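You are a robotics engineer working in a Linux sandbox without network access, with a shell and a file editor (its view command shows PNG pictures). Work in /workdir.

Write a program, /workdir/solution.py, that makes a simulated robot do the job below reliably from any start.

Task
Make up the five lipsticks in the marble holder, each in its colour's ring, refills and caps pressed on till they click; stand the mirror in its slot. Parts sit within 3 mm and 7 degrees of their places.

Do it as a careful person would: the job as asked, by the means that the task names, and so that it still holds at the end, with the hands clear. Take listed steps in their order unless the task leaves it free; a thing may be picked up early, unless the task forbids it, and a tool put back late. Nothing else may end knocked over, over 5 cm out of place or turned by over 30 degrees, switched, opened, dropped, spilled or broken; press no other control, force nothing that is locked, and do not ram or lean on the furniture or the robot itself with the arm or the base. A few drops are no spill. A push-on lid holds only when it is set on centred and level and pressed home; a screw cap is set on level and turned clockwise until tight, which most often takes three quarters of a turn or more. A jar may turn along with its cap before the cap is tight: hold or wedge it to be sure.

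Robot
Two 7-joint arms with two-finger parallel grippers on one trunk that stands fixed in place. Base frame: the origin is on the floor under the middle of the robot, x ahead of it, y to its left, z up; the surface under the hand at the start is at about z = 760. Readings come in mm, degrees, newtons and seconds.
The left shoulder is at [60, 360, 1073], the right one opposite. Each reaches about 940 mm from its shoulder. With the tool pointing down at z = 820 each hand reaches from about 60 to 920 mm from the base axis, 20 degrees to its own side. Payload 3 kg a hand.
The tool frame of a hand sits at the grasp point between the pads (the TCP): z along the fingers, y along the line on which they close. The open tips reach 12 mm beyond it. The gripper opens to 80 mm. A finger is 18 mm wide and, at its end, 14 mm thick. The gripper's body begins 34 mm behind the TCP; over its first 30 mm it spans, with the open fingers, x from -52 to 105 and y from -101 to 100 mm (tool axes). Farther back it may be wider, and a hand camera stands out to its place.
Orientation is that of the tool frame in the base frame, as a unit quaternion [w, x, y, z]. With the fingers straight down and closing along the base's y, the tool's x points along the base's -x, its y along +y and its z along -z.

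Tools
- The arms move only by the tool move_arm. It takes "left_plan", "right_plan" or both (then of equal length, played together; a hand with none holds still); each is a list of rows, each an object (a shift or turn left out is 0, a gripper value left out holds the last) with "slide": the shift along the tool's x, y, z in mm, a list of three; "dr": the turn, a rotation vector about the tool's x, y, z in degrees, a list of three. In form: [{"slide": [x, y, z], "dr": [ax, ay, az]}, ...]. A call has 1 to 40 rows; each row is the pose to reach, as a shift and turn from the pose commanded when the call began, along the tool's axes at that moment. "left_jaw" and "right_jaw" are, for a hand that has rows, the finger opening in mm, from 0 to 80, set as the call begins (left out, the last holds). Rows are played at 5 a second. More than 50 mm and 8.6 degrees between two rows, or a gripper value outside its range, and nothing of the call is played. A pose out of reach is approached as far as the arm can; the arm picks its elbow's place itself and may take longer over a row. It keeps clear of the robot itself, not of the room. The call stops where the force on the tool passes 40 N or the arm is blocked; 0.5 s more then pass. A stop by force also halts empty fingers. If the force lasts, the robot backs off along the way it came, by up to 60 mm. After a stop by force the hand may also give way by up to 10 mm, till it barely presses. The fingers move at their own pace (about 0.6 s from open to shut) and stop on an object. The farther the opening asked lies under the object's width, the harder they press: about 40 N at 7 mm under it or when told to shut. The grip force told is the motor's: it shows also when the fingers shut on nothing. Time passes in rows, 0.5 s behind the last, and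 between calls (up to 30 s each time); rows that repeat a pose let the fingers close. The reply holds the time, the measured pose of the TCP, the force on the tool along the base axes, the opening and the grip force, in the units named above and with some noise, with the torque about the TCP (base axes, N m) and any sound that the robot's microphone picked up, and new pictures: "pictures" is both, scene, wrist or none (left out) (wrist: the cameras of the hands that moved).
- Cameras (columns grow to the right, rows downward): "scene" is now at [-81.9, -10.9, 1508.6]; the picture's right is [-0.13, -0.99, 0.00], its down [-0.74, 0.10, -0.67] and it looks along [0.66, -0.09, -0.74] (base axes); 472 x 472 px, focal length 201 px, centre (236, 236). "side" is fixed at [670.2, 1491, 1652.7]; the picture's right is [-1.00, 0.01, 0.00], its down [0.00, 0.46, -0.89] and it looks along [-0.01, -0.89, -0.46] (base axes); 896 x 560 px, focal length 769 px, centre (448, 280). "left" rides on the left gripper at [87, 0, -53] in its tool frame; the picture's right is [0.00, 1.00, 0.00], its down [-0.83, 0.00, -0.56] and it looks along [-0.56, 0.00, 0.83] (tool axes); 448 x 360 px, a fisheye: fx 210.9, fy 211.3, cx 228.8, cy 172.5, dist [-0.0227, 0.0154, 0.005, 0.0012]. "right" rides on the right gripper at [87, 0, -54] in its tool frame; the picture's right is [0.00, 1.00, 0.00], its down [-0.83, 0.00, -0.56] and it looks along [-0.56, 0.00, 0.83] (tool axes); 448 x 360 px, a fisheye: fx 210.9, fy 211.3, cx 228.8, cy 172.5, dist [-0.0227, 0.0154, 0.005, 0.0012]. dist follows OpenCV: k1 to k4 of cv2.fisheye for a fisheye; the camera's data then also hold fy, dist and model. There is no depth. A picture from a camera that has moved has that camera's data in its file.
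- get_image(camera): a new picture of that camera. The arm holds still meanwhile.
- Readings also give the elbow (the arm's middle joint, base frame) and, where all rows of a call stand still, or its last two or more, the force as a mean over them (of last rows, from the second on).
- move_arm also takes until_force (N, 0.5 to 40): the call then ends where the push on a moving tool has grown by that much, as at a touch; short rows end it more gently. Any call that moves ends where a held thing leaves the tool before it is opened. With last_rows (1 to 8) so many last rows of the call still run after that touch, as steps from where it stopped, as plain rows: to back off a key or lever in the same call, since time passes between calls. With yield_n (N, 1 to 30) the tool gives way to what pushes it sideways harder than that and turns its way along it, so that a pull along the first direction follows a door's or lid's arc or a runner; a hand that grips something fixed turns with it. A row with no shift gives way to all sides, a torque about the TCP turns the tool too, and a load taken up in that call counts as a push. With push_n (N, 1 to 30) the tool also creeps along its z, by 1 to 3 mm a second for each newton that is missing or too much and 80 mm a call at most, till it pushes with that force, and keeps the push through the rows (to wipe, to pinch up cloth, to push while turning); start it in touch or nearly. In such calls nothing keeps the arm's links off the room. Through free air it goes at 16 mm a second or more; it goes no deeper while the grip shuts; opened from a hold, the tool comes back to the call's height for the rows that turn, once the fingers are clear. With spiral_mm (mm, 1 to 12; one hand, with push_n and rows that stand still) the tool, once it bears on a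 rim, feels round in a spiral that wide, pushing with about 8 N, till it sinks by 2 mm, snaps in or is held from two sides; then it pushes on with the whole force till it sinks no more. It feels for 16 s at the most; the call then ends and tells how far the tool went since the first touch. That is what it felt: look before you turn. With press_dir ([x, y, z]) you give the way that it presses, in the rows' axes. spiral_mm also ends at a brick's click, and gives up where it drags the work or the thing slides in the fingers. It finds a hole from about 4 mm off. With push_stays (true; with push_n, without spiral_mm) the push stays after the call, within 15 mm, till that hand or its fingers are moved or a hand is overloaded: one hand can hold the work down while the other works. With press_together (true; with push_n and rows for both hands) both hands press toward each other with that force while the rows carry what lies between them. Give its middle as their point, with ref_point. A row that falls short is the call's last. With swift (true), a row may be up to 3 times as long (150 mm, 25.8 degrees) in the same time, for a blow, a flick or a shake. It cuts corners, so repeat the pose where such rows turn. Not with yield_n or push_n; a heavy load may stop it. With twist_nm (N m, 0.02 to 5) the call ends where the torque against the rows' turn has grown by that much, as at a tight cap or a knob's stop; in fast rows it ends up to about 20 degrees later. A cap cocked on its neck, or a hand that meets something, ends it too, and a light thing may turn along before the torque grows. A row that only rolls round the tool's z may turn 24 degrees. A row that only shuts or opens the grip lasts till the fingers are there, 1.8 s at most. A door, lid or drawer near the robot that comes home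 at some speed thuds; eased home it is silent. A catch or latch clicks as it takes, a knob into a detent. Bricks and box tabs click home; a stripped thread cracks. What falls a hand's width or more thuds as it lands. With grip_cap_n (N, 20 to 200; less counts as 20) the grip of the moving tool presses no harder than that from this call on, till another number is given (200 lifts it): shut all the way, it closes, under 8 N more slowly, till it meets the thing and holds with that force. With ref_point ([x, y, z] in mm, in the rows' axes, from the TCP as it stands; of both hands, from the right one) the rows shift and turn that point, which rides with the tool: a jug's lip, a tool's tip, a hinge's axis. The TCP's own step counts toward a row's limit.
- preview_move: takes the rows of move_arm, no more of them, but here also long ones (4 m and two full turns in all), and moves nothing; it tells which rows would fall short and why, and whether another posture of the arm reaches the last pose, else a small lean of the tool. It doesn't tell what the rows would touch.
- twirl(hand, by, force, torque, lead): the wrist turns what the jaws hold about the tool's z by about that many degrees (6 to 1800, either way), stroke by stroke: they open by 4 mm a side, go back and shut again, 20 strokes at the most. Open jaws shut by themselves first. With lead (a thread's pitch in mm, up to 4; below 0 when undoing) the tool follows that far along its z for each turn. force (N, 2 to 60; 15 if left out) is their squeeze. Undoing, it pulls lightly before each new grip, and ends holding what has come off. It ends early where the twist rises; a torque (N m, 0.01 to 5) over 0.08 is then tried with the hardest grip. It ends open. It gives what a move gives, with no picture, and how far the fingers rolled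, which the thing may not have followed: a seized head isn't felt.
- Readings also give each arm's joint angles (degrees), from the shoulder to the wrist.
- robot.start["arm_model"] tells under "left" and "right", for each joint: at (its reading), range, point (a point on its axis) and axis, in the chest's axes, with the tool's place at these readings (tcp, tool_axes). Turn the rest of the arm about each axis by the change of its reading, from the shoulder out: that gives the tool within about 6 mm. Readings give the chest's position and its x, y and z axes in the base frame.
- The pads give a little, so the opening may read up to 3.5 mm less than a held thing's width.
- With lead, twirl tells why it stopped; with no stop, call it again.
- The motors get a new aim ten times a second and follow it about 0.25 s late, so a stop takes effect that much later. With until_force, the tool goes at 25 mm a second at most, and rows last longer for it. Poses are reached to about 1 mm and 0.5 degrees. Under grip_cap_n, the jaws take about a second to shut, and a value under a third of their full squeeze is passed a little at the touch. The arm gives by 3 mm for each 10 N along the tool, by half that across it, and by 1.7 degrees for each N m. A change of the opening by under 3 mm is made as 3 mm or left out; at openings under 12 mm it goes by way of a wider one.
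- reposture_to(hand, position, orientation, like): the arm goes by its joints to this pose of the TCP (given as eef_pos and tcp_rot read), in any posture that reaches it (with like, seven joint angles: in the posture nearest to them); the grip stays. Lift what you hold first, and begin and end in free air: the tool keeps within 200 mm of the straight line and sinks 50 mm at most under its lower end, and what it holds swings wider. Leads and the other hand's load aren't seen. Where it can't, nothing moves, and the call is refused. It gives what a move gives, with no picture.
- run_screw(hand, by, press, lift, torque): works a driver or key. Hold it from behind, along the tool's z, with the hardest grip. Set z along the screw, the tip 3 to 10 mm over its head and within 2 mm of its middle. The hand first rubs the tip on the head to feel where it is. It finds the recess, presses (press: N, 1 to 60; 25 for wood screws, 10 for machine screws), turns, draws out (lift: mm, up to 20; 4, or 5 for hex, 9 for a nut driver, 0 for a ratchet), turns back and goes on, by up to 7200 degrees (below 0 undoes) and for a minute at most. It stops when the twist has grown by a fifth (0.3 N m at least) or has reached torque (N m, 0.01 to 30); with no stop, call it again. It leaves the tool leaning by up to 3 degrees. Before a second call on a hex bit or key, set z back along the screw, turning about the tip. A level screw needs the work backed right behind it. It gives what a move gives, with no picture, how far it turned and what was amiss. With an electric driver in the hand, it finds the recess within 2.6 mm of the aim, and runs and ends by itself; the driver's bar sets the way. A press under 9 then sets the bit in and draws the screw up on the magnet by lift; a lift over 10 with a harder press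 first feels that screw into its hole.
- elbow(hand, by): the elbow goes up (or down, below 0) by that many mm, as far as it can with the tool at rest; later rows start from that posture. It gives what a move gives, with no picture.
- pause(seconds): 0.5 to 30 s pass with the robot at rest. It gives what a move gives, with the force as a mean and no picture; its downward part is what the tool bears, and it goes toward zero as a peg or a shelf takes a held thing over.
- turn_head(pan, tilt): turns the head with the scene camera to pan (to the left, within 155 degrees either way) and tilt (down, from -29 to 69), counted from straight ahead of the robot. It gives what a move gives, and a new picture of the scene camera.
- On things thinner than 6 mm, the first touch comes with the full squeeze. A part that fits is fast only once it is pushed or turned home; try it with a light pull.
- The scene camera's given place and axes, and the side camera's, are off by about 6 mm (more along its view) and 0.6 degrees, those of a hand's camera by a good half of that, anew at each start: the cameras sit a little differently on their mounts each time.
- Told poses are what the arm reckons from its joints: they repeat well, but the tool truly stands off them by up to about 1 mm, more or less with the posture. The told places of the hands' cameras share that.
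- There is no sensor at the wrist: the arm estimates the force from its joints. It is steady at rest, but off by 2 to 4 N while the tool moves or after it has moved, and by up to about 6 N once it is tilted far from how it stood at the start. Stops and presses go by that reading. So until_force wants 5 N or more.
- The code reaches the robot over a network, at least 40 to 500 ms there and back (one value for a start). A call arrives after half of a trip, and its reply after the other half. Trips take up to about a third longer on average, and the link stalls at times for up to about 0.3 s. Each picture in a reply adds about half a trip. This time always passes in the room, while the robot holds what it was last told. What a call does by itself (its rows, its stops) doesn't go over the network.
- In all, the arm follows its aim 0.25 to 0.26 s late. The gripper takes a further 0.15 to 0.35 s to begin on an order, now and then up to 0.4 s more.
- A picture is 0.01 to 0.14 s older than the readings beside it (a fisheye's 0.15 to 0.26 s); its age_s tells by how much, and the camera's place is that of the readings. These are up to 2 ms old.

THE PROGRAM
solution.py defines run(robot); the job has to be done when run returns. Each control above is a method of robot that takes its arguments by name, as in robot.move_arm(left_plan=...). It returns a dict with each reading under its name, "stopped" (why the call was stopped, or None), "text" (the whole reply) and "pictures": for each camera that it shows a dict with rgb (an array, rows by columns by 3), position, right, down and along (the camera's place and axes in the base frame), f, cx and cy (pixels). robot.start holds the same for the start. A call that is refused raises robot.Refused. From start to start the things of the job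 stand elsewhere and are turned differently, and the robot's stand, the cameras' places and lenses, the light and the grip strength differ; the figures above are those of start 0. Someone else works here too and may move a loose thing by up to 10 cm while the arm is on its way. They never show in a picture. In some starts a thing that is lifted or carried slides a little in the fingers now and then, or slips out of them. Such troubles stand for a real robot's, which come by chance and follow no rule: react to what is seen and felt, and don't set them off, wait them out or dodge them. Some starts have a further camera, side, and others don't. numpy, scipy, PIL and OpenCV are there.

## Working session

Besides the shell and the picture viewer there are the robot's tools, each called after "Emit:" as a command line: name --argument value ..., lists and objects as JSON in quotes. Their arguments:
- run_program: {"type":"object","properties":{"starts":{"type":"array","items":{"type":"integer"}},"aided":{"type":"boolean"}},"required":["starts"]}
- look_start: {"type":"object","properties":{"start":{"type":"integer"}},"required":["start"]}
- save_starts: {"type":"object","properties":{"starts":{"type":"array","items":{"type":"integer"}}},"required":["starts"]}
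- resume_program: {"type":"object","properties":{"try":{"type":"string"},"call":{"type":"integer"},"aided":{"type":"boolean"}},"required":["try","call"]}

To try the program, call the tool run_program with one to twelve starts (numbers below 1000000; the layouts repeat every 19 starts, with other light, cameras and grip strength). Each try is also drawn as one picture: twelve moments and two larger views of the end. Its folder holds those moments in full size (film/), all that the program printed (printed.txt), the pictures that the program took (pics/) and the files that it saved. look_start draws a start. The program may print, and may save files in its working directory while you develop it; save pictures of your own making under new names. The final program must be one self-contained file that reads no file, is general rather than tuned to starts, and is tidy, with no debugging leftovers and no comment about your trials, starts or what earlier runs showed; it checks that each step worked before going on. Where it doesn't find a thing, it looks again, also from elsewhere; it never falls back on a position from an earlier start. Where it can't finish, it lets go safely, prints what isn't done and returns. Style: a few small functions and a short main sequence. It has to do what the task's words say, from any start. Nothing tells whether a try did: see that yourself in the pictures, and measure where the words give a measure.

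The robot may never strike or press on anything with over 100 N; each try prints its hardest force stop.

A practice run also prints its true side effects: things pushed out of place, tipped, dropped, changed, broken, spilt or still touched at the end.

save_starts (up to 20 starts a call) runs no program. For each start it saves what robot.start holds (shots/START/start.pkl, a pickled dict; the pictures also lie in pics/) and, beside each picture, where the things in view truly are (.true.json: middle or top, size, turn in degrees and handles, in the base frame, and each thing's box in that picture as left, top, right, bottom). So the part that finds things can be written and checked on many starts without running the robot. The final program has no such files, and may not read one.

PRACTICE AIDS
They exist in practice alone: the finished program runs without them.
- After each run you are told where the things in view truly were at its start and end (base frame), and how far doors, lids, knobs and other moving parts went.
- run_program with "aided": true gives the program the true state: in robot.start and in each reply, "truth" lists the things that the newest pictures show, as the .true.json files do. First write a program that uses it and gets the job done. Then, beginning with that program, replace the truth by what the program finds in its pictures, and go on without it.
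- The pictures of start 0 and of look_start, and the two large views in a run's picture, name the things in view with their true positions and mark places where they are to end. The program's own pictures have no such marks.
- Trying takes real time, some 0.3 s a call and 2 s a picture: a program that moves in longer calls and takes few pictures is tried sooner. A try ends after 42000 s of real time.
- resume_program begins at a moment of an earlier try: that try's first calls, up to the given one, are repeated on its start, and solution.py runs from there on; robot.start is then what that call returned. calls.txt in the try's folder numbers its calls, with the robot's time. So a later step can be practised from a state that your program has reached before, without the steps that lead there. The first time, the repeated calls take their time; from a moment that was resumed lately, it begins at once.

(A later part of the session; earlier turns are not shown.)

Emit:
run_program --starts '[0]' --aided true

```text
start 0: the program ran to its end; ended at 38 s after 20 calls; force stops 0; side effects: none; picture: runs/003_start0/film.png
truly, at the start (base frame, mm): lipstick holder middle [543.0, -139.0, 773.0], turned 148.0 degrees; red lipstick case middle [525.0, 207.0, 785.0], turned -147.0 degrees; pink lipstick case middle [666.0, -489.0, 780.0], turned -96.0 degrees; orange lipstick case middle [600.0, 182.0, 785.0], turned -158.0 degrees; purple lipstick case middle [511.0, -524.0, 785.0], turned 88.0 degrees; brown lipstick case middle [603.0, 236.0, 785.0], turned 25.0 degrees; two-sided mirror middle [596.0, -426.0, 807.0], turned -96.0 degrees; red lipstick refill middle [482.0, -519.0, 773.0], turned 40.0 degrees; pink lipstick refill middle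 [662.0, 277.0, 768.0], turned -9.0 degrees; orange lipstick refill middle [588.0, -322.0, 773.0], turned -61.0 degrees; purple lipstick refill middle [485.0, 238.0, 773.0], turned 2.0 degrees; brown lipstick refill middle [460.0, 178.0, 768.0], turned -159.0 degrees; red lipstick cap middle [579.0, 391.0, 771.0], turned -163.0 degrees; pink lipstick cap middle [479.0, -373.0, 776.0], turned 63.0 degrees; orange lipstick cap middle [649.0, 343.0, 771.0], turned 86.0 degrees; purple lipstick cap middle [584.0, -498.0, 776.0], turned -125.0 degrees
truly, at the end (base frame, mm): lipstick holder middle [543.0, -139.0, 773.0], turned 148.0 degrees; red lipstick case middle [525.0, 207.0, 785.0], turned -147.0 degrees; pink lipstick case middle [666.0, -489.0, 780.0], turned -96.0 degrees; orange lipstick case middle [600.0, 182.0, 785.0], turned -158.0 degrees; purple lipstick case middle [511.0, -524.0, 785.0], turned 88.0 degrees; brown lipstick case middle [603.0, 236.0, 785.0], turned 25.0 degrees; two-sided mirror middle [600.0, -427.0, 807.0], turned -96.0 degrees; red lipstick refill middle [482.0, -519.0, 773.0], turned 40.0 degrees; pink lipstick refill middle [662.0, 277.0, 768.0], turned -9.0 degrees; orange lipstick refill middle [588.0, -322.0, 773.0], turned -61.0 degrees; purple lipstick refill middle [485.0, 238.0, 773.0], turned 2.0 degrees; brown lipstick refill middle [460.0, 178.0, 768.0], turned -159.0 degrees; red lipstick cap middle [579.0, 391.0, 771.0], turned -163.0 degrees; pink lipstick cap middle [479.0, -373.0, 776.0], turned -35.0 degrees; orange lipstick cap middle [649.0, 343.0, 771.0], turned 86.0 degrees; purple lipstick cap middle [584.0, -498.0, 776.0], turned -28.0 degrees
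[0.001, 0.0, 1.0, 0.0]
left_contact_force: [0.2, -0.3, 0.5]
left_moment: [0.02, 0.04, 0.03]
left_opening: 80.0
left_finger_force: 0.0
left_joint angles: [27.4, -7.8, 6.1, 126.8, 0.9, 60.9, 33.0]
left_elbow: [89.9, 335.0, 1397.0]
right_eef_pos: [519.5, -350.2, 880.3]
right_tcp_rot: [0.0, 0.0, 1.0, 0.0]
right_contact_force: [-0.5, 0.6, 0.8]
right_moment: [-0.13, -0.05, 0.02]
right_opening: 80.0
right_finger_force: 0.0
right_joint angles: [1.2, 5.1, 0.1, 145.3, 0.0, 29.7, 1.2]
right_elbow: [170.0, -358.0, 1380.0]
right joints allow a turn about the tool's z of: [120.0, -210.0]
chest position: [-0.2, 0.1, 1073.0]
chest axes: [[1.0, 0.0, 0.0001], [0.0, 1.0, -0.0001], [-0.0001, 0.0001, 1.0]]
head pan, tilt: [-7.6, 47.9]
right -> [ 500 -373  820] got [ 500.2 -372.9  819.5] None 3.1
right -> [ 600 -322  830] got [ 600.3 -322.5  829.9] None 4.7
right -> [ 590 -322  810] got [ 590.7 -321.6  812.5] None 6.5
right -> [ 543 -139  900] got [ 543.1 -140.5  900.3] None 8.7
right -> [ 543 -139  840] got [ 542.6 -138.5  839.9] None 10.6
right -> [ 543 -139  840] got [ 544.2 -139.3  840. ] None 12.5
right -> [ 543 -139  840] got [ 542.5 -138.5  839.9] None 14.2
right -> [ 543 -300 1000] got [ 544.5 -299.1 1000.5] None 17.4
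left -> [560 210 900] got [559.7 210.7 900.4] None 19.4
left -> [540 207 835] got [539.9 206.4 835. ] None 20.8
left -> [490 220 835] got [489.8 220.1 834.7] None 22.2
left -> [ 490  100 1000] got [ 492.    99.8 1000.5] None 24.4
left -> [ 490  100 1000] got [489.9  99.7 999.5] None 27.7
left -> [ 490  -20 1040] got [ 490.4  -20.  1040.3] None 29.9
clock: 29.9
left_eef_pos: [490.4, -20.0, 1040.3]
left_tcp_rot: [0.301, 0.64, 0.641, -0.298]
left_contact_force: [1.2, -1.7, 2.0]
left_moment: [0.54, 0.24, -0.1]
left_opening: 80.0
left_finger_force: 0.1
left_joint angles: [31.4, -0.3, 3.5, 131.8, 73.4, 40.9, -111.0]
left_elbow: [125.9, 314.1, 1389.0]
right_eef_pos: [544.4, -299.2, 1000.4]
right_tcp_rot: [-0.001, -0.002, 1.0, 0.001]
right_contact_force: [-0.8, 0.3, -1.6]
right_moment: [-0.03, -0.06, -0.06]
right_opening: 79.8
right_finger_force: 0.0
right_joint angles: [1.1, -4.9, 6.0, 135.5, 0.8, 49.4, 6.3]
right_elbow: [115.0, -350.0, 1395.0]
left joints allow a turn about the tool's z of: [90.0, -230.0]
chest position: [0.0, 0.1, 1073.0]
chest axes: [[1.0, 0.0, 0.0], [0.0, 1.0, -0.0001], [0.0, 0.0001, 1.0]]
head pan, tilt: [-7.6, 47.9]
right -> [ 490 -300 1000] got [ 489.8 -299.8  999.8] None 31.9
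right -> [ 490 -300 1000] got [ 490.  -301.2  999.8] None 36.5
```

```bash
cd /workdir; ls runs/003_start0 runs/003_start0/pics; head -c 1200 runs/003_start0/printed.txt; cat > sheet.py <<'E'
import sys
from PIL import Image, ImageDraw
def sheet(files,out,cols=2,scale=2,crop=None):
    ims=[]
    for f in files:
        im=Image.open(f).convert('RGB')
        if crop: im=im.crop(crop)
        im=im.resize((int(im.width*scale),int(im.height*scale)),Image.LANCZOS)
        ImageDraw.Draw(im).text((2,2),f.split('/')[-1],fill=(0,255,0))
        ims.append(im)
    w=max(i.width for i in ims);h=max(i.height for i in ims)
    W=Image.new('RGB',(w*cols,h*((len(ims)+cols-1)//cols)))
    for i,m in enumerate(ims): W.paste(m,((i%cols)*w,(i//cols)*h))
    W.save(out)
if __name__=='__main__':
    out,cols,scale,crop=sys.argv[1],int(sys.argv[2]),float(sys.argv[3]),sys.argv[4]
    sheet(sys.argv[5:],out,cols,scale,None if crop=='-' else tuple(map(int,crop.split(','))))
E
```

```text
runs/003_start0:
calls.txt
film
film.png
pics
printed.txt
solution.py

runs/003_start0/pics:
000_left.json
000_left.png
000_right.json
000_right.png
000_scene.json
000_scene.png
000_side.json
000_side.png
001_right.json
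001_right.png
002_right.json
002_right.png
003_right.json
003_right.png
004_right.json
004_right.png
006_right.json
006_right.png
007_right.json
007_right.png
008_right.json
008_right.png
010_right.json
010_right.png
012_left.json
012_left.png
014_left.json
014_left.png
015_left.json
015_left.png
019_left.json
019_left.png
019_scene.json
019_scene.png
021_left.json
021_left.png
024_left.json
024_left.png
025_side.json
025_side.png
/workdir/runs/003_start0 ['.link', 'solution.py', 'printed.txt', 'pics'] True
['Refused', 'start']
[{'name': 'lipstick holder', 'centre': [543.0, -139.0, 773.0], 'size': [235.0, 85.0, 26.0], 'yaw': 148.0, 'tilt': 0, 'foot_top_z': [760.0, 786.0]}, {'name': 'red lipstick case', 'centre': [525.0, 207.0, 785.0], 'size': [22.0, 22.0, 41.0], 'yaw': -147.0, 'tilt': 0, 'foot_top_z': [765.0, 806.0]}, {'name': 'pink lipstick case', 'centre': [666.0, -489.0, 780.0], 'size': [22.0, 22.0, 41.0], 'yaw': -96.0, 'tilt': 0, 'foot_top_z': [760.0, 801.0]}, {'name': 'orange lipstick case', 'centre': [600.0, 182.0, 785.0], 'size': [22.0, 22.0, 41.0], 'yaw': -158.0, 'tilt': 0, 'foot_top_z': [765.0, 806.0]}, {'name': 'purple lipstick case', 'centre': [511.0, -524.0, 785.0], 'size': [22.0, 22.0, 41.0], 'yaw': 88.0, 'tilt': 0, 'foot_top_z': [765.0, 806.0]}, {'name': 'brown lipstick case', 'centre': [603.0, 236.0, 785.0], 'size': [22.0, 22.0, 41.0], 'yaw': 25.0, 'tilt': 0, 'foot_top_z': [765.0, 806.0]}, {'name': 'two-sided mirror', 'centre': [596.0, -426.0, 807.0], 'size': [80.0, 5.0, 85.0], 'yaw': -96.0, 'tilt': 0, 'foot_top_z': [765.0, 850.0]}, {'name': 'red lipstick refill', 'centre': [482.0, -519.0, 773
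```

```bash
cd /workdir && P=runs/003_start0/pics; python3 sheet.py v/a.png 2 2 - $P/002_right.png $P/003_right.png $P/007_right.png $P/010_right.png;  python3 sheet.py v/b.png 2 2 - $P/014_left.png $P/015_left.png $P/021_left.png $P/024_left.png
```

```text
(no output)
```

View /workdir/v/a.png

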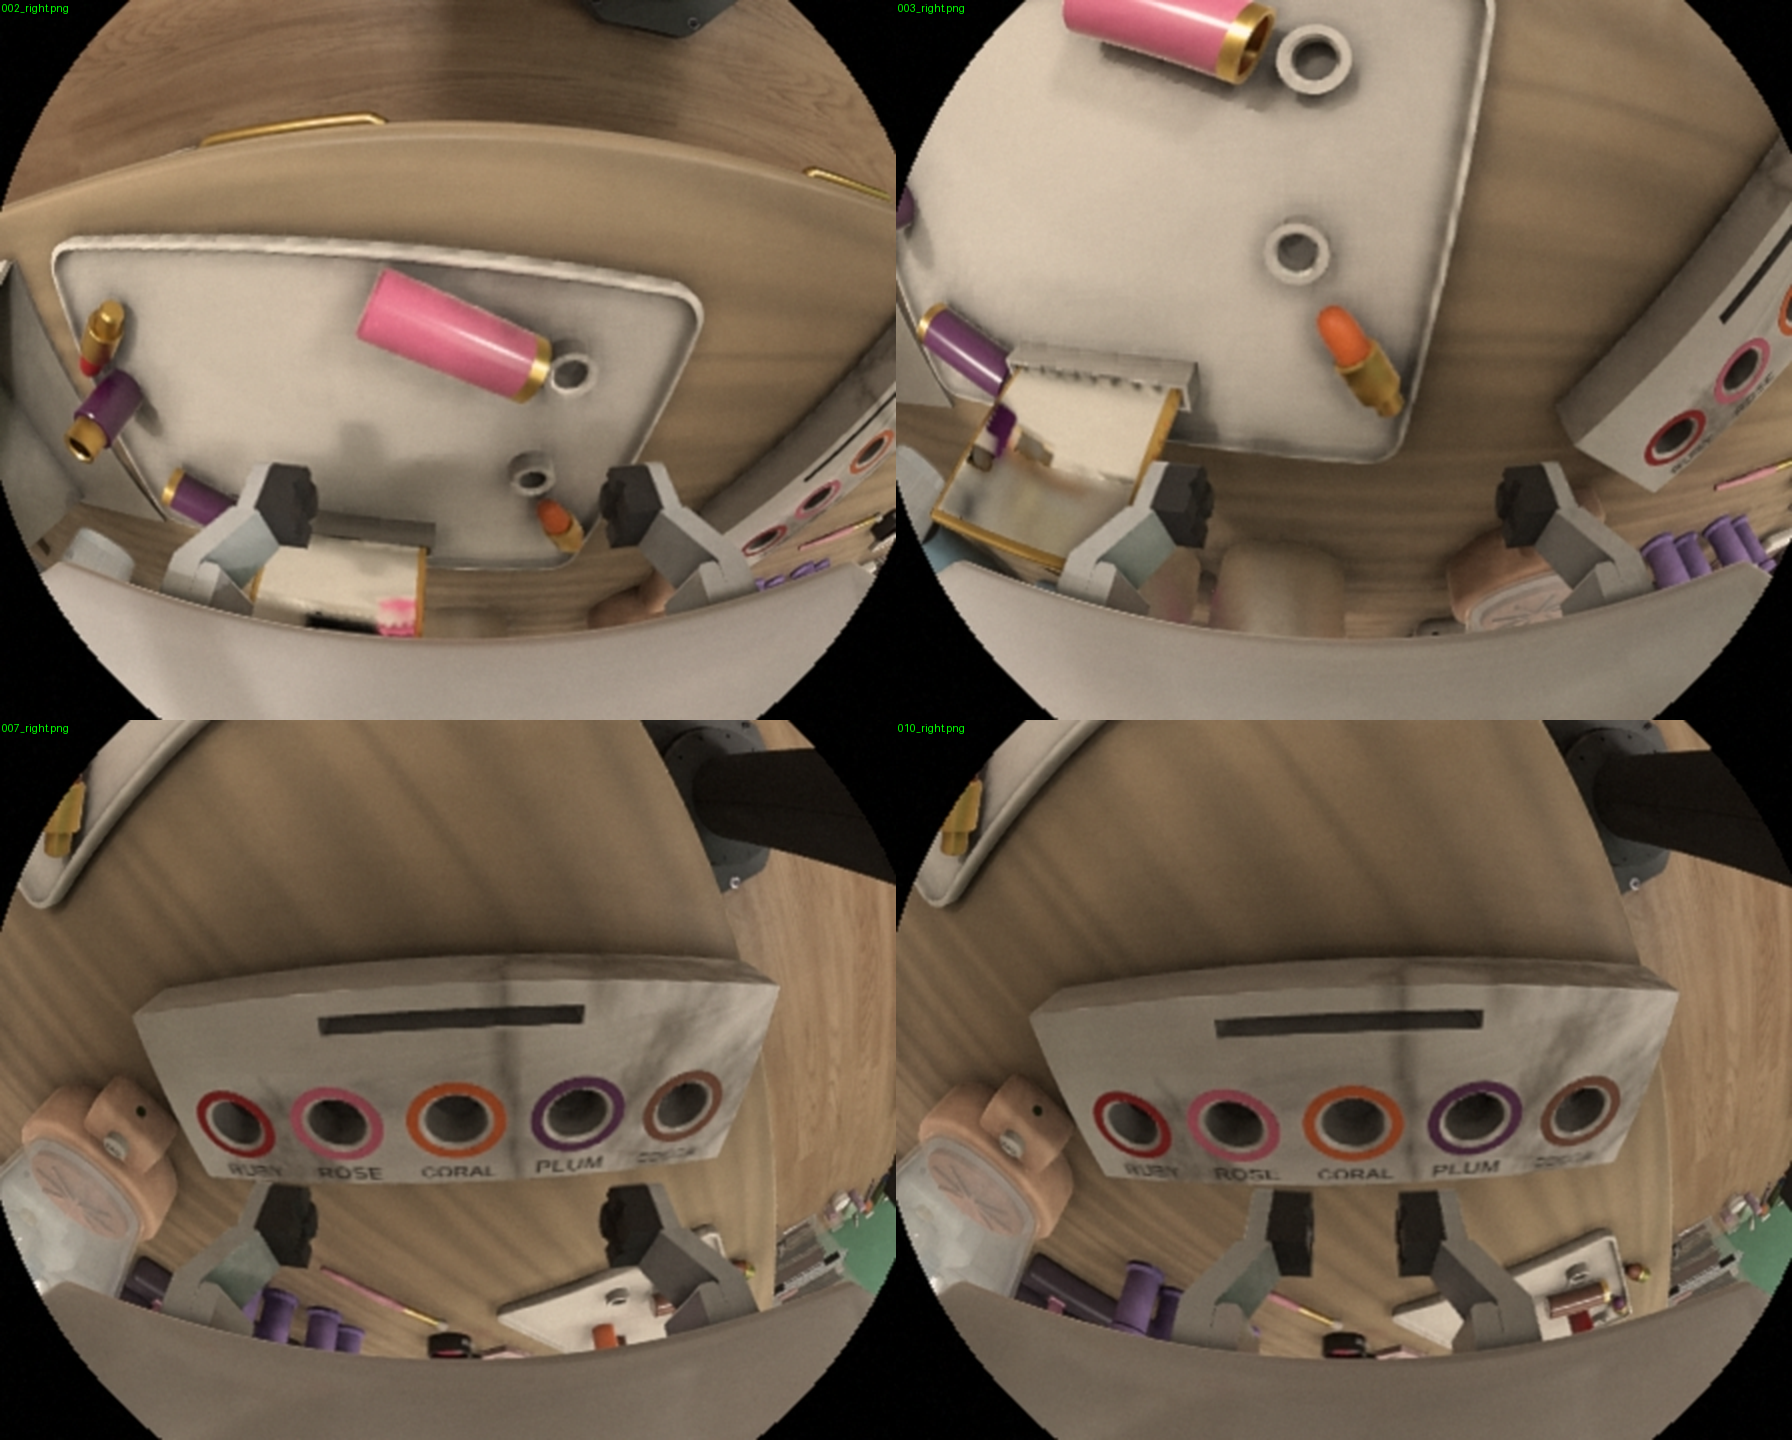

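View /workdir/v/b.png

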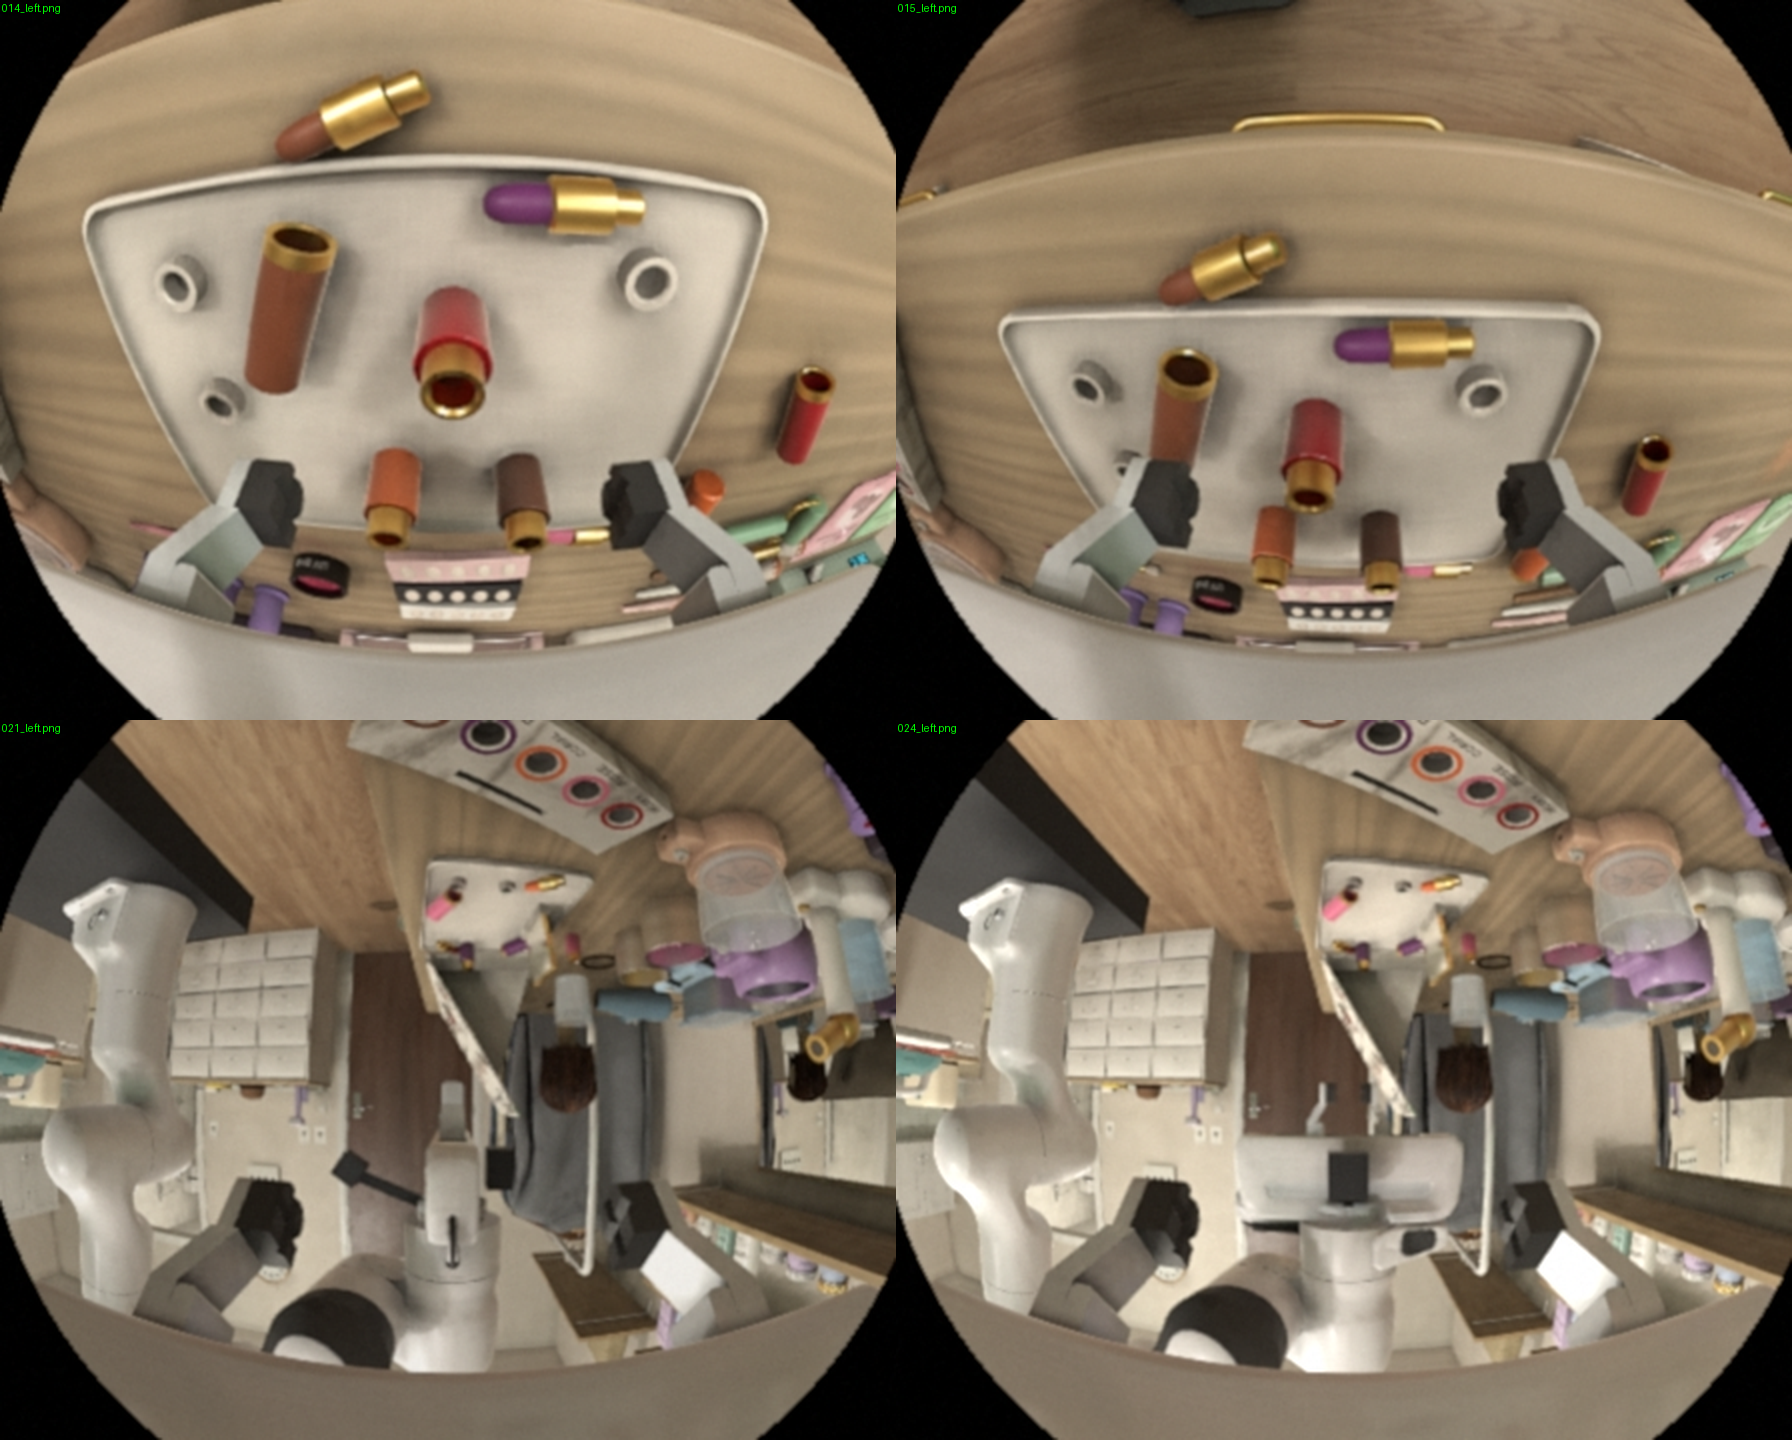

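```bash
cd /workdir && cat > geo.py <<'E'
import numpy as np, cv2, json
from PIL import Image
def load(f):
    d=json.load(open(f.replace('.png','.json'))); d['rgb']=np.array(Image.open(f).convert('RGB'))
    for k in('position','right','down','along'): d[k]=np.array(d[k],float)
    return d
def project(c,P):
    q=(np.asarray(P,float)-c['position'])@np.array([c['right'],c['down'],c['along']]).T
    if c.get('model')=='fisheye':
        r=np.hypot(q[...,0],q[...,1])+1e-9; t=np.arctan2(r,q[...,2]); k=c['dist']
        s=t*(1+t**2*(k[0]+t**2*(k[1]+t**2*(k[2]+t**2*k[3]))))/r
    else: s=1/q[...,2]
    return np.stack([c['f']*q[...,0]*s+c['cx'],c.get('fy',c['f'])*q[...,1]*s+c['cy']],-1)
def ortho(c,o,u,v,ur,vr,res,grid=10,off=0.0):
    o,u,v=[np.array(a,float) for a in(o,u,v)]
    U,V=np.meshgrid(np.arange(*ur,res),np.arange(*vr,res))
    px=(project(c,o+U[...,None]*u+V[...,None]*v)+off).astype(np.float32)
    im=cv2.remap(c['rgb'],px[...,0],px[...,1],cv2.INTER_CUBIC)
    if grid:
        ov=im.copy()
        for a in range(int(np.ceil(ur[0]/grid))*grid,int(ur[1]),grid):
            x=int(round((a-ur[0])/res)); cv2.line(ov,(x,0),(x,im.shape[0]),(0,255,255),1)
            cv2.putText(im,str(a),(x+1,10),0,.35,(0,255,0)); cv2.putText(ov,str(a),(x+1,10),0,.35,(0,255,0))
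        for a in range(int(np.ceil(vr[0]/grid))*grid,int(vr[1]),grid):
            y=int(round((a-vr[0])/res)); cv2.line(ov,(0,y),(im.shape[1],y),(0,255,255),1)
            cv2.putText(im,str(a),(0,y-1),0,.35,(0,255,0)); cv2.putText(ov,str(a),(0,y-1),0,.35,(0,255,0))
        im=cv2.addWeighted(im,.72,ov,.28,0)
    return im
def save(ims,f,cols=None):
    if not isinstance(ims,list): ims=[ims]
    cols=cols or len(ims)
    h=max(i.shape[0] for i in ims);w=max(i.shape[1] for i in ims)
    W=np.zeros((h*((len(ims)+cols-1)//cols),w*cols,3),np.uint8)
    for i,m in enumerate(ims):
        if m.ndim==2: m=np.dstack([m]*3)
        W[(i//cols)*h:(i//cols)*h+m.shape[0],(i%cols)*w:(i%cols)*w+m.shape[1]]=m
    Image.fromarray(W).save(f)
E
cat > solution.py <<'E'
import numpy as np, os, time, pickle
from scipy.spatial.transform import Rotation as Rot

class Arm:
    def __init__(s, robot, side):
        s.robot, s.side = robot, side
        s.update(robot.start)
    def update(s, r):
        s.r = r
        s.p = np.array(r[s.side+'_eef_pos'], float)
        w,x,y,z = r[s.side+'_tcp_rot']
        s.R = Rot.from_quat([x,y,z,w]).as_matrix()
    def go(s, p, R, jaw=None, **kw):
        d = s.R.T @ (np.array(p,float)-s.p); w = Rot.from_matrix(s.R.T@R).as_rotvec(degrees=True)
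        n = int(max(1, np.ceil(np.linalg.norm(d)/40), np.ceil(np.linalg.norm(w)/8)))
        rows=[{'slide':list(d*k/n),'dr':list(w*k/n)} for k in range(1,n+1)]
        a={s.side+'_plan':rows}
        if jaw is not None: a[s.side+'_jaw']=jaw
        t=time.time()
        r=s.robot.move_arm(**a,**kw); s.update(r)
        print(s.side,'->',np.round(p),'got',s.p,r['stopped'],r['clock'],r[s.side+'_joint angles'],round(time.time()-t,1))
        return r
def frame(yaw, tilt=0):
    return Rot.from_euler('z',yaw,degrees=True).as_matrix() @ Rot.from_euler('y',-tilt,degrees=True).as_matrix() @ np.diag([-1.,1,-1])

def run(robot):
    L,Rr=Arm(robot,'left'),Arm(robot,'right')
    L.go([490,100,1000],frame(-90,0))
    Rr.go([490,-200,1000],frame(0),jaw=22)
    L.go([490,10,1020],frame(-90,50),pictures='wrist')
    Rr.go([490,-150,1000],frame(0),jaw=22)
    robot.get_image(camera='left')
    L.go([490,-20,1020],frame(-90,50))
    Rr.go([490,-150,1000],frame(90),jaw=22)
    robot.get_image(camera='left')
    Rr.go([490,-130,1000],frame(90),jaw=40)
    robot.get_image(camera='left')
    L.go([490,100,1000],frame(-90,0))
    L.go([490,200,1000],frame(0,0))
    Rr.go([543,-139,900],frame(55))
    Rr.go([543+45,-139+65,830],frame(55),pictures='wrist')
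    Rr.go([543+45,-139+65,860],frame(55),pictures='wrist')
    Rr.go([520,-426,950],frame(0))
    Rr.go([560,-426,900],frame(0,20),pictures='wrist')
    Rr.go([500,-426,850],frame(0,20),pictures='wrist')
E
```

```text
(no output)
```

Emit:
run_program --starts '[0]'

```text
start 0: the program ran to its end; ended at 33 s after 18 calls; force stops 0; side effects: none; picture: runs/004_start0/film.png
truly, at the start (base frame, mm): lipstick holder middle [543.0, -139.0, 773.0], turned 148.0 degrees; red lipstick case middle [525.0, 207.0, 785.0], turned -147.0 degrees; pink lipstick case middle [666.0, -489.0, 780.0], turned -96.0 degrees; orange lipstick case middle [600.0, 182.0, 785.0], turned -158.0 degrees; purple lipstick case middle [511.0, -524.0, 785.0], turned 88.0 degrees; brown lipstick case middle [603.0, 236.0, 785.0], turned 25.0 degrees; two-sided mirror middle [596.0, -426.0, 807.0], turned -96.0 degrees; red lipstick refill middle [482.0, -519.0, 773.0], turned 40.0 degrees; pink lipstick refill middle [662.0, 277.0, 768.0], turned -9.0 degrees; orange lipstick refill middle [588.0, -322.0, 773.0], turned -61.0 degrees; purple lipstick refill middle [485.0, 238.0, 773.0], turned 2.0 degrees; brown lipstick refill middle [460.0, 178.0, 768.0], turned -159.0 degrees; red lipstick cap middle [579.0, 391.0, 771.0], turned -163.0 degrees; pink lipstick cap middle [479.0, -373.0, 776.0], turned 63.0 degrees; orange lipstick cap middle [649.0, 343.0, 771.0], turned 86.0 degrees; purple lipstick cap middle [584.0, -498.0, 776.0], turned -125.0 degrees
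truly, at the end (base frame, mm): lipstick holder middle [543.0, -139.0, 773.0], turned 148.0 degrees; red lipstick case middle [525.0, 207.0, 785.0], turned -147.0 degrees; pink lipstick case middle [666.0, -489.0, 780.0], turned -96.0 degrees; orange lipstick case middle [600.0, 182.0, 785.0], turned -158.0 degrees; purple lipstick case middle [511.0, -524.0, 785.0], turned 88.0 degrees; brown lipstick case middle [603.0, 236.0, 785.0], turned 25.0 degrees; two-sided mirror middle [596.0, -426.0, 807.0], turned -96.0 degrees; red lipstick refill middle [482.0, -519.0, 773.0], turned 40.0 degrees; pink lipstick refill middle [662.0, 277.0, 768.0], turned -9.0 degrees; orange lipstick refill middle [588.0, -322.0, 773.0], turned -61.0 degrees; purple lipstick refill middle [485.0, 238.0, 773.0], turned 2.0 degrees; brown lipstick refill middle [460.0, 178.0, 768.0], turned -159.0 degrees; red lipstick cap middle [579.0, 391.0, 771.0], turned -163.0 degrees; pink lipstick cap middle [479.0, -373.0, 776.0], turned 63.0 degrees; orange lipstick cap middle [649.0, 343.0, 771.0], turned 86.0 degrees; purple lipstick cap middle [584.0, -498.0, 776.0], turned -125.0 degrees
left -> [ 490  100 1000] got [490.1  99.8 999.5] None 3.1 [29.2, -2.3, 2.0, 132.6, -0.1, 50.0, -58.7] 2.9
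right -> [ 490 -200 1000] got [ 489.6 -199.8 1000.1] None 4.8 [9.5, -10.0, 10.9, 141.1, 2.3, 48.7, 18.7] 1.4
left -> [ 490   10 1020] got [ 489.8   10.6 1021.5] None 7.1 [32.6, -0.9, -1.2, 134.9, 74.8, 43.2, -116.2] 2.8
right -> [ 490 -150 1000] got [ 490.2 -150.4 1000.1] None 8.5 [11.7, -6.7, 14.2, 137.4, 2.0, 49.1, 24.4] 1.0
left -> [ 490  -20 1020] got [ 489.9  -20.4 1019.1] None 10.1 [34.3, 1.8, 0.8, 132.0, 75.8, 40.0, -114.2] 0.8
right -> [ 490 -150 1000] got [ 490.5 -150.1 1000.1] None 13.3 [16.8, -6.4, 9.1, 137.2, 1.5, 49.3, -64.9] 2.3
right -> [ 490 -130 1000] got [ 489.5 -130.2 1000. ] None 15.4 [17.7, -5.0, 10.3, 135.6, 1.3, 49.5, -62.8] 1.2
left -> [ 490  100 1000] got [ 489.4  100.6 1000.4] None 18.2 [29.8, -2.5, 1.3, 132.7, -0.1, 50.3, -58.8] 1.7
left -> [ 490  200 1000] got [ 489.4  199.5 1000.1] None 21.4 [19.4, -9.9, 1.1, 141.3, 0.0, 48.3, 20.8] 2.3
right -> [ 543 -139  900] got [ 543.4 -138.4  900.1] None 23.3 [17.0, 12.1, 7.5, 131.2, -2.5, 36.4, -28.3] 1.6
right -> [588 -74 830] got [587.3 -73.7 829.8] None 24.7 [21.4, 29.8, 7.1, 115.9, -6.3, 34.9, -22.7] 1.6
right -> [588 -74 860] got [588.3 -74.7 860.2] None 26.0 [20.9, 26.2, 7.6, 116.4, -5.5, 37.6, -22.7] 1.3
right -> [ 520 -426  950] got [ 519.8 -426.2  948.4] None 29.2 [1.3, -3.3, -9.6, 142.7, -0.6, 40.6, -8.0] 2.3
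right -> [ 560 -426  900] got [ 560.6 -425.8  900.2] None 30.6 [0.9, 6.2, -5.7, 148.3, 19.7, 6.1, -23.6] 1.6
right -> [ 500 -426  850] got [ 501.1 -426.1  850. ] None 32.2 [-25.9, 10.7, 26.9, 153.6, 55.2, -5.6, -56.5] 1.6
```

```bash
cd /workdir && ls runs/004_start0/pics/*.png; cat runs/004_start0/calls.txt | cut -c1-150 | head -30; python3 -c "
from geo import *
import glob
fs=sorted(glob.glob('runs/004_start0/pics/0*_left.png'))
print(fs)
a=ortho(load(fs[2]),[490.2,-150.4,1000.1],[-1,0,0],[0,0,-1],(-80,130),(-170,30),0.25)
b=ortho(load(fs[4]),[489.5,-130.2,1000],[-1,0,0],[0,0,-1],(-110,110),(-170,30),0.25)
save([a,b],'v/a.png')
"
```

```text
runs/004_start0/pics/000_left.png
runs/004_start0/pics/000_right.png
runs/004_start0/pics/000_scene.png
runs/004_start0/pics/000_side.png
runs/004_start0/pics/003_left.png
runs/004_start0/pics/006_left.png
runs/004_start0/pics/010_left.png
runs/004_start0/pics/012_left.png
runs/004_start0/pics/017_right.png
runs/004_start0/pics/018_right.png
runs/004_start0/pics/021_right.png
runs/004_start0/pics/022_right.png
1 3.1 s move_arm
2 4.8 s move_arm
3 7.1 s move_arm
4 8.5 s move_arm
5 8.9 s get_image
6 10.1 s move_arm
7 13.3 s move_arm
8 13.7 s get_image
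9 15.4 s move_arm
10 15.8 s get_image
11 18.2 s move_arm
12 21.4 s move_arm
13 23.3 s move_arm
14 24.7 s move_arm
15 26.0 s move_arm
16 29.2 s move_arm
17 30.6 s move_arm
18 32.2 s move_arm
['runs/004_start0/pics/000_left.png', 'runs/004_start0/pics/003_left.png', 'runs/004_start0/pics/006_left.png', 'runs/004_start0/pics/010_left.png', 'runs/004_start0/pics/012_left.png']
```

View /workdir/v/a.png

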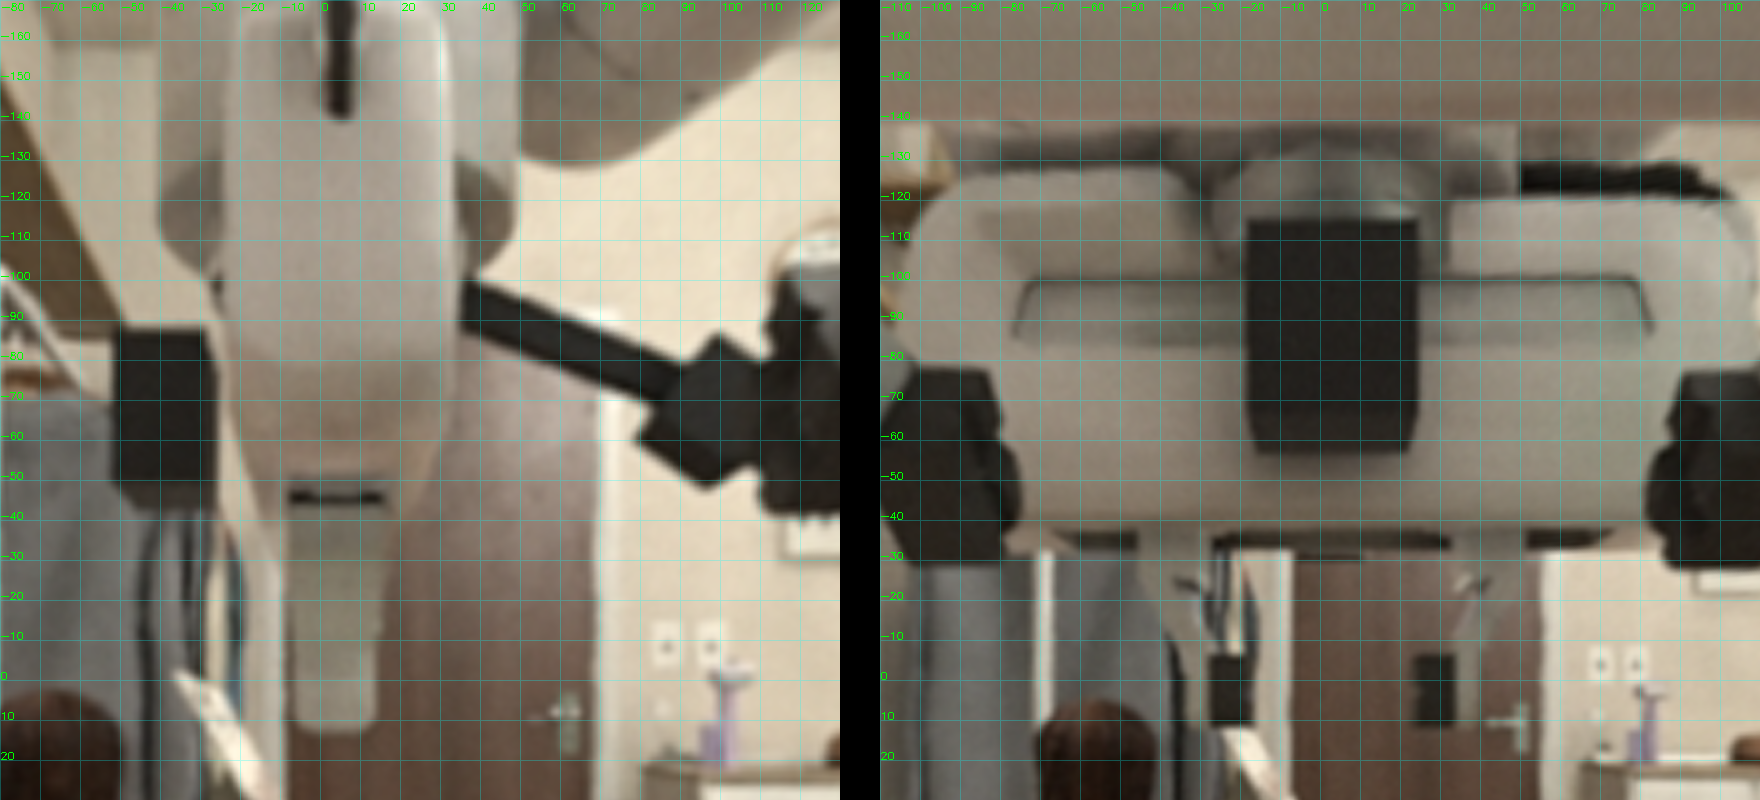

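```bash
cd /workdir && python3 -c "
from geo import *
P='runs/003_start0/pics/'; Q='runs/004_start0/pics/'
t=np.radians(148); u=[np.cos(t),np.sin(t),0]; v=[np.sin(t),-np.cos(t),0]
a=ortho(load(Q+'018_right.png'),[543,-139,786],u,v,(-125,125),(-55,55),0.14)
b=ortho(load(P+'014_left.png'),[485,238,773],[0,1,0],[1,0,0],(-32,32),(-25,25),0.11,5)
c=ortho(load(P+'003_right.png'),[479,-373,776],[0,1,0],[1,0,0],(-32,32),(-25,25),0.11,5)
c=ortho(load(P+'002_right.png'),[479,-373,776],[-.45,-.89,0],[.89,-.45,0],(-32,32),(-25,25),0.11,5)
d=ortho(load(P+'015_left.png'),[525,207,765],[0,0,1],[0,1,0],(-12,52),(-25,25),0.11,5)
save([a,np.hstack([b,c,d])],'v/a.png',1)
"
```

```text
(no output)
```

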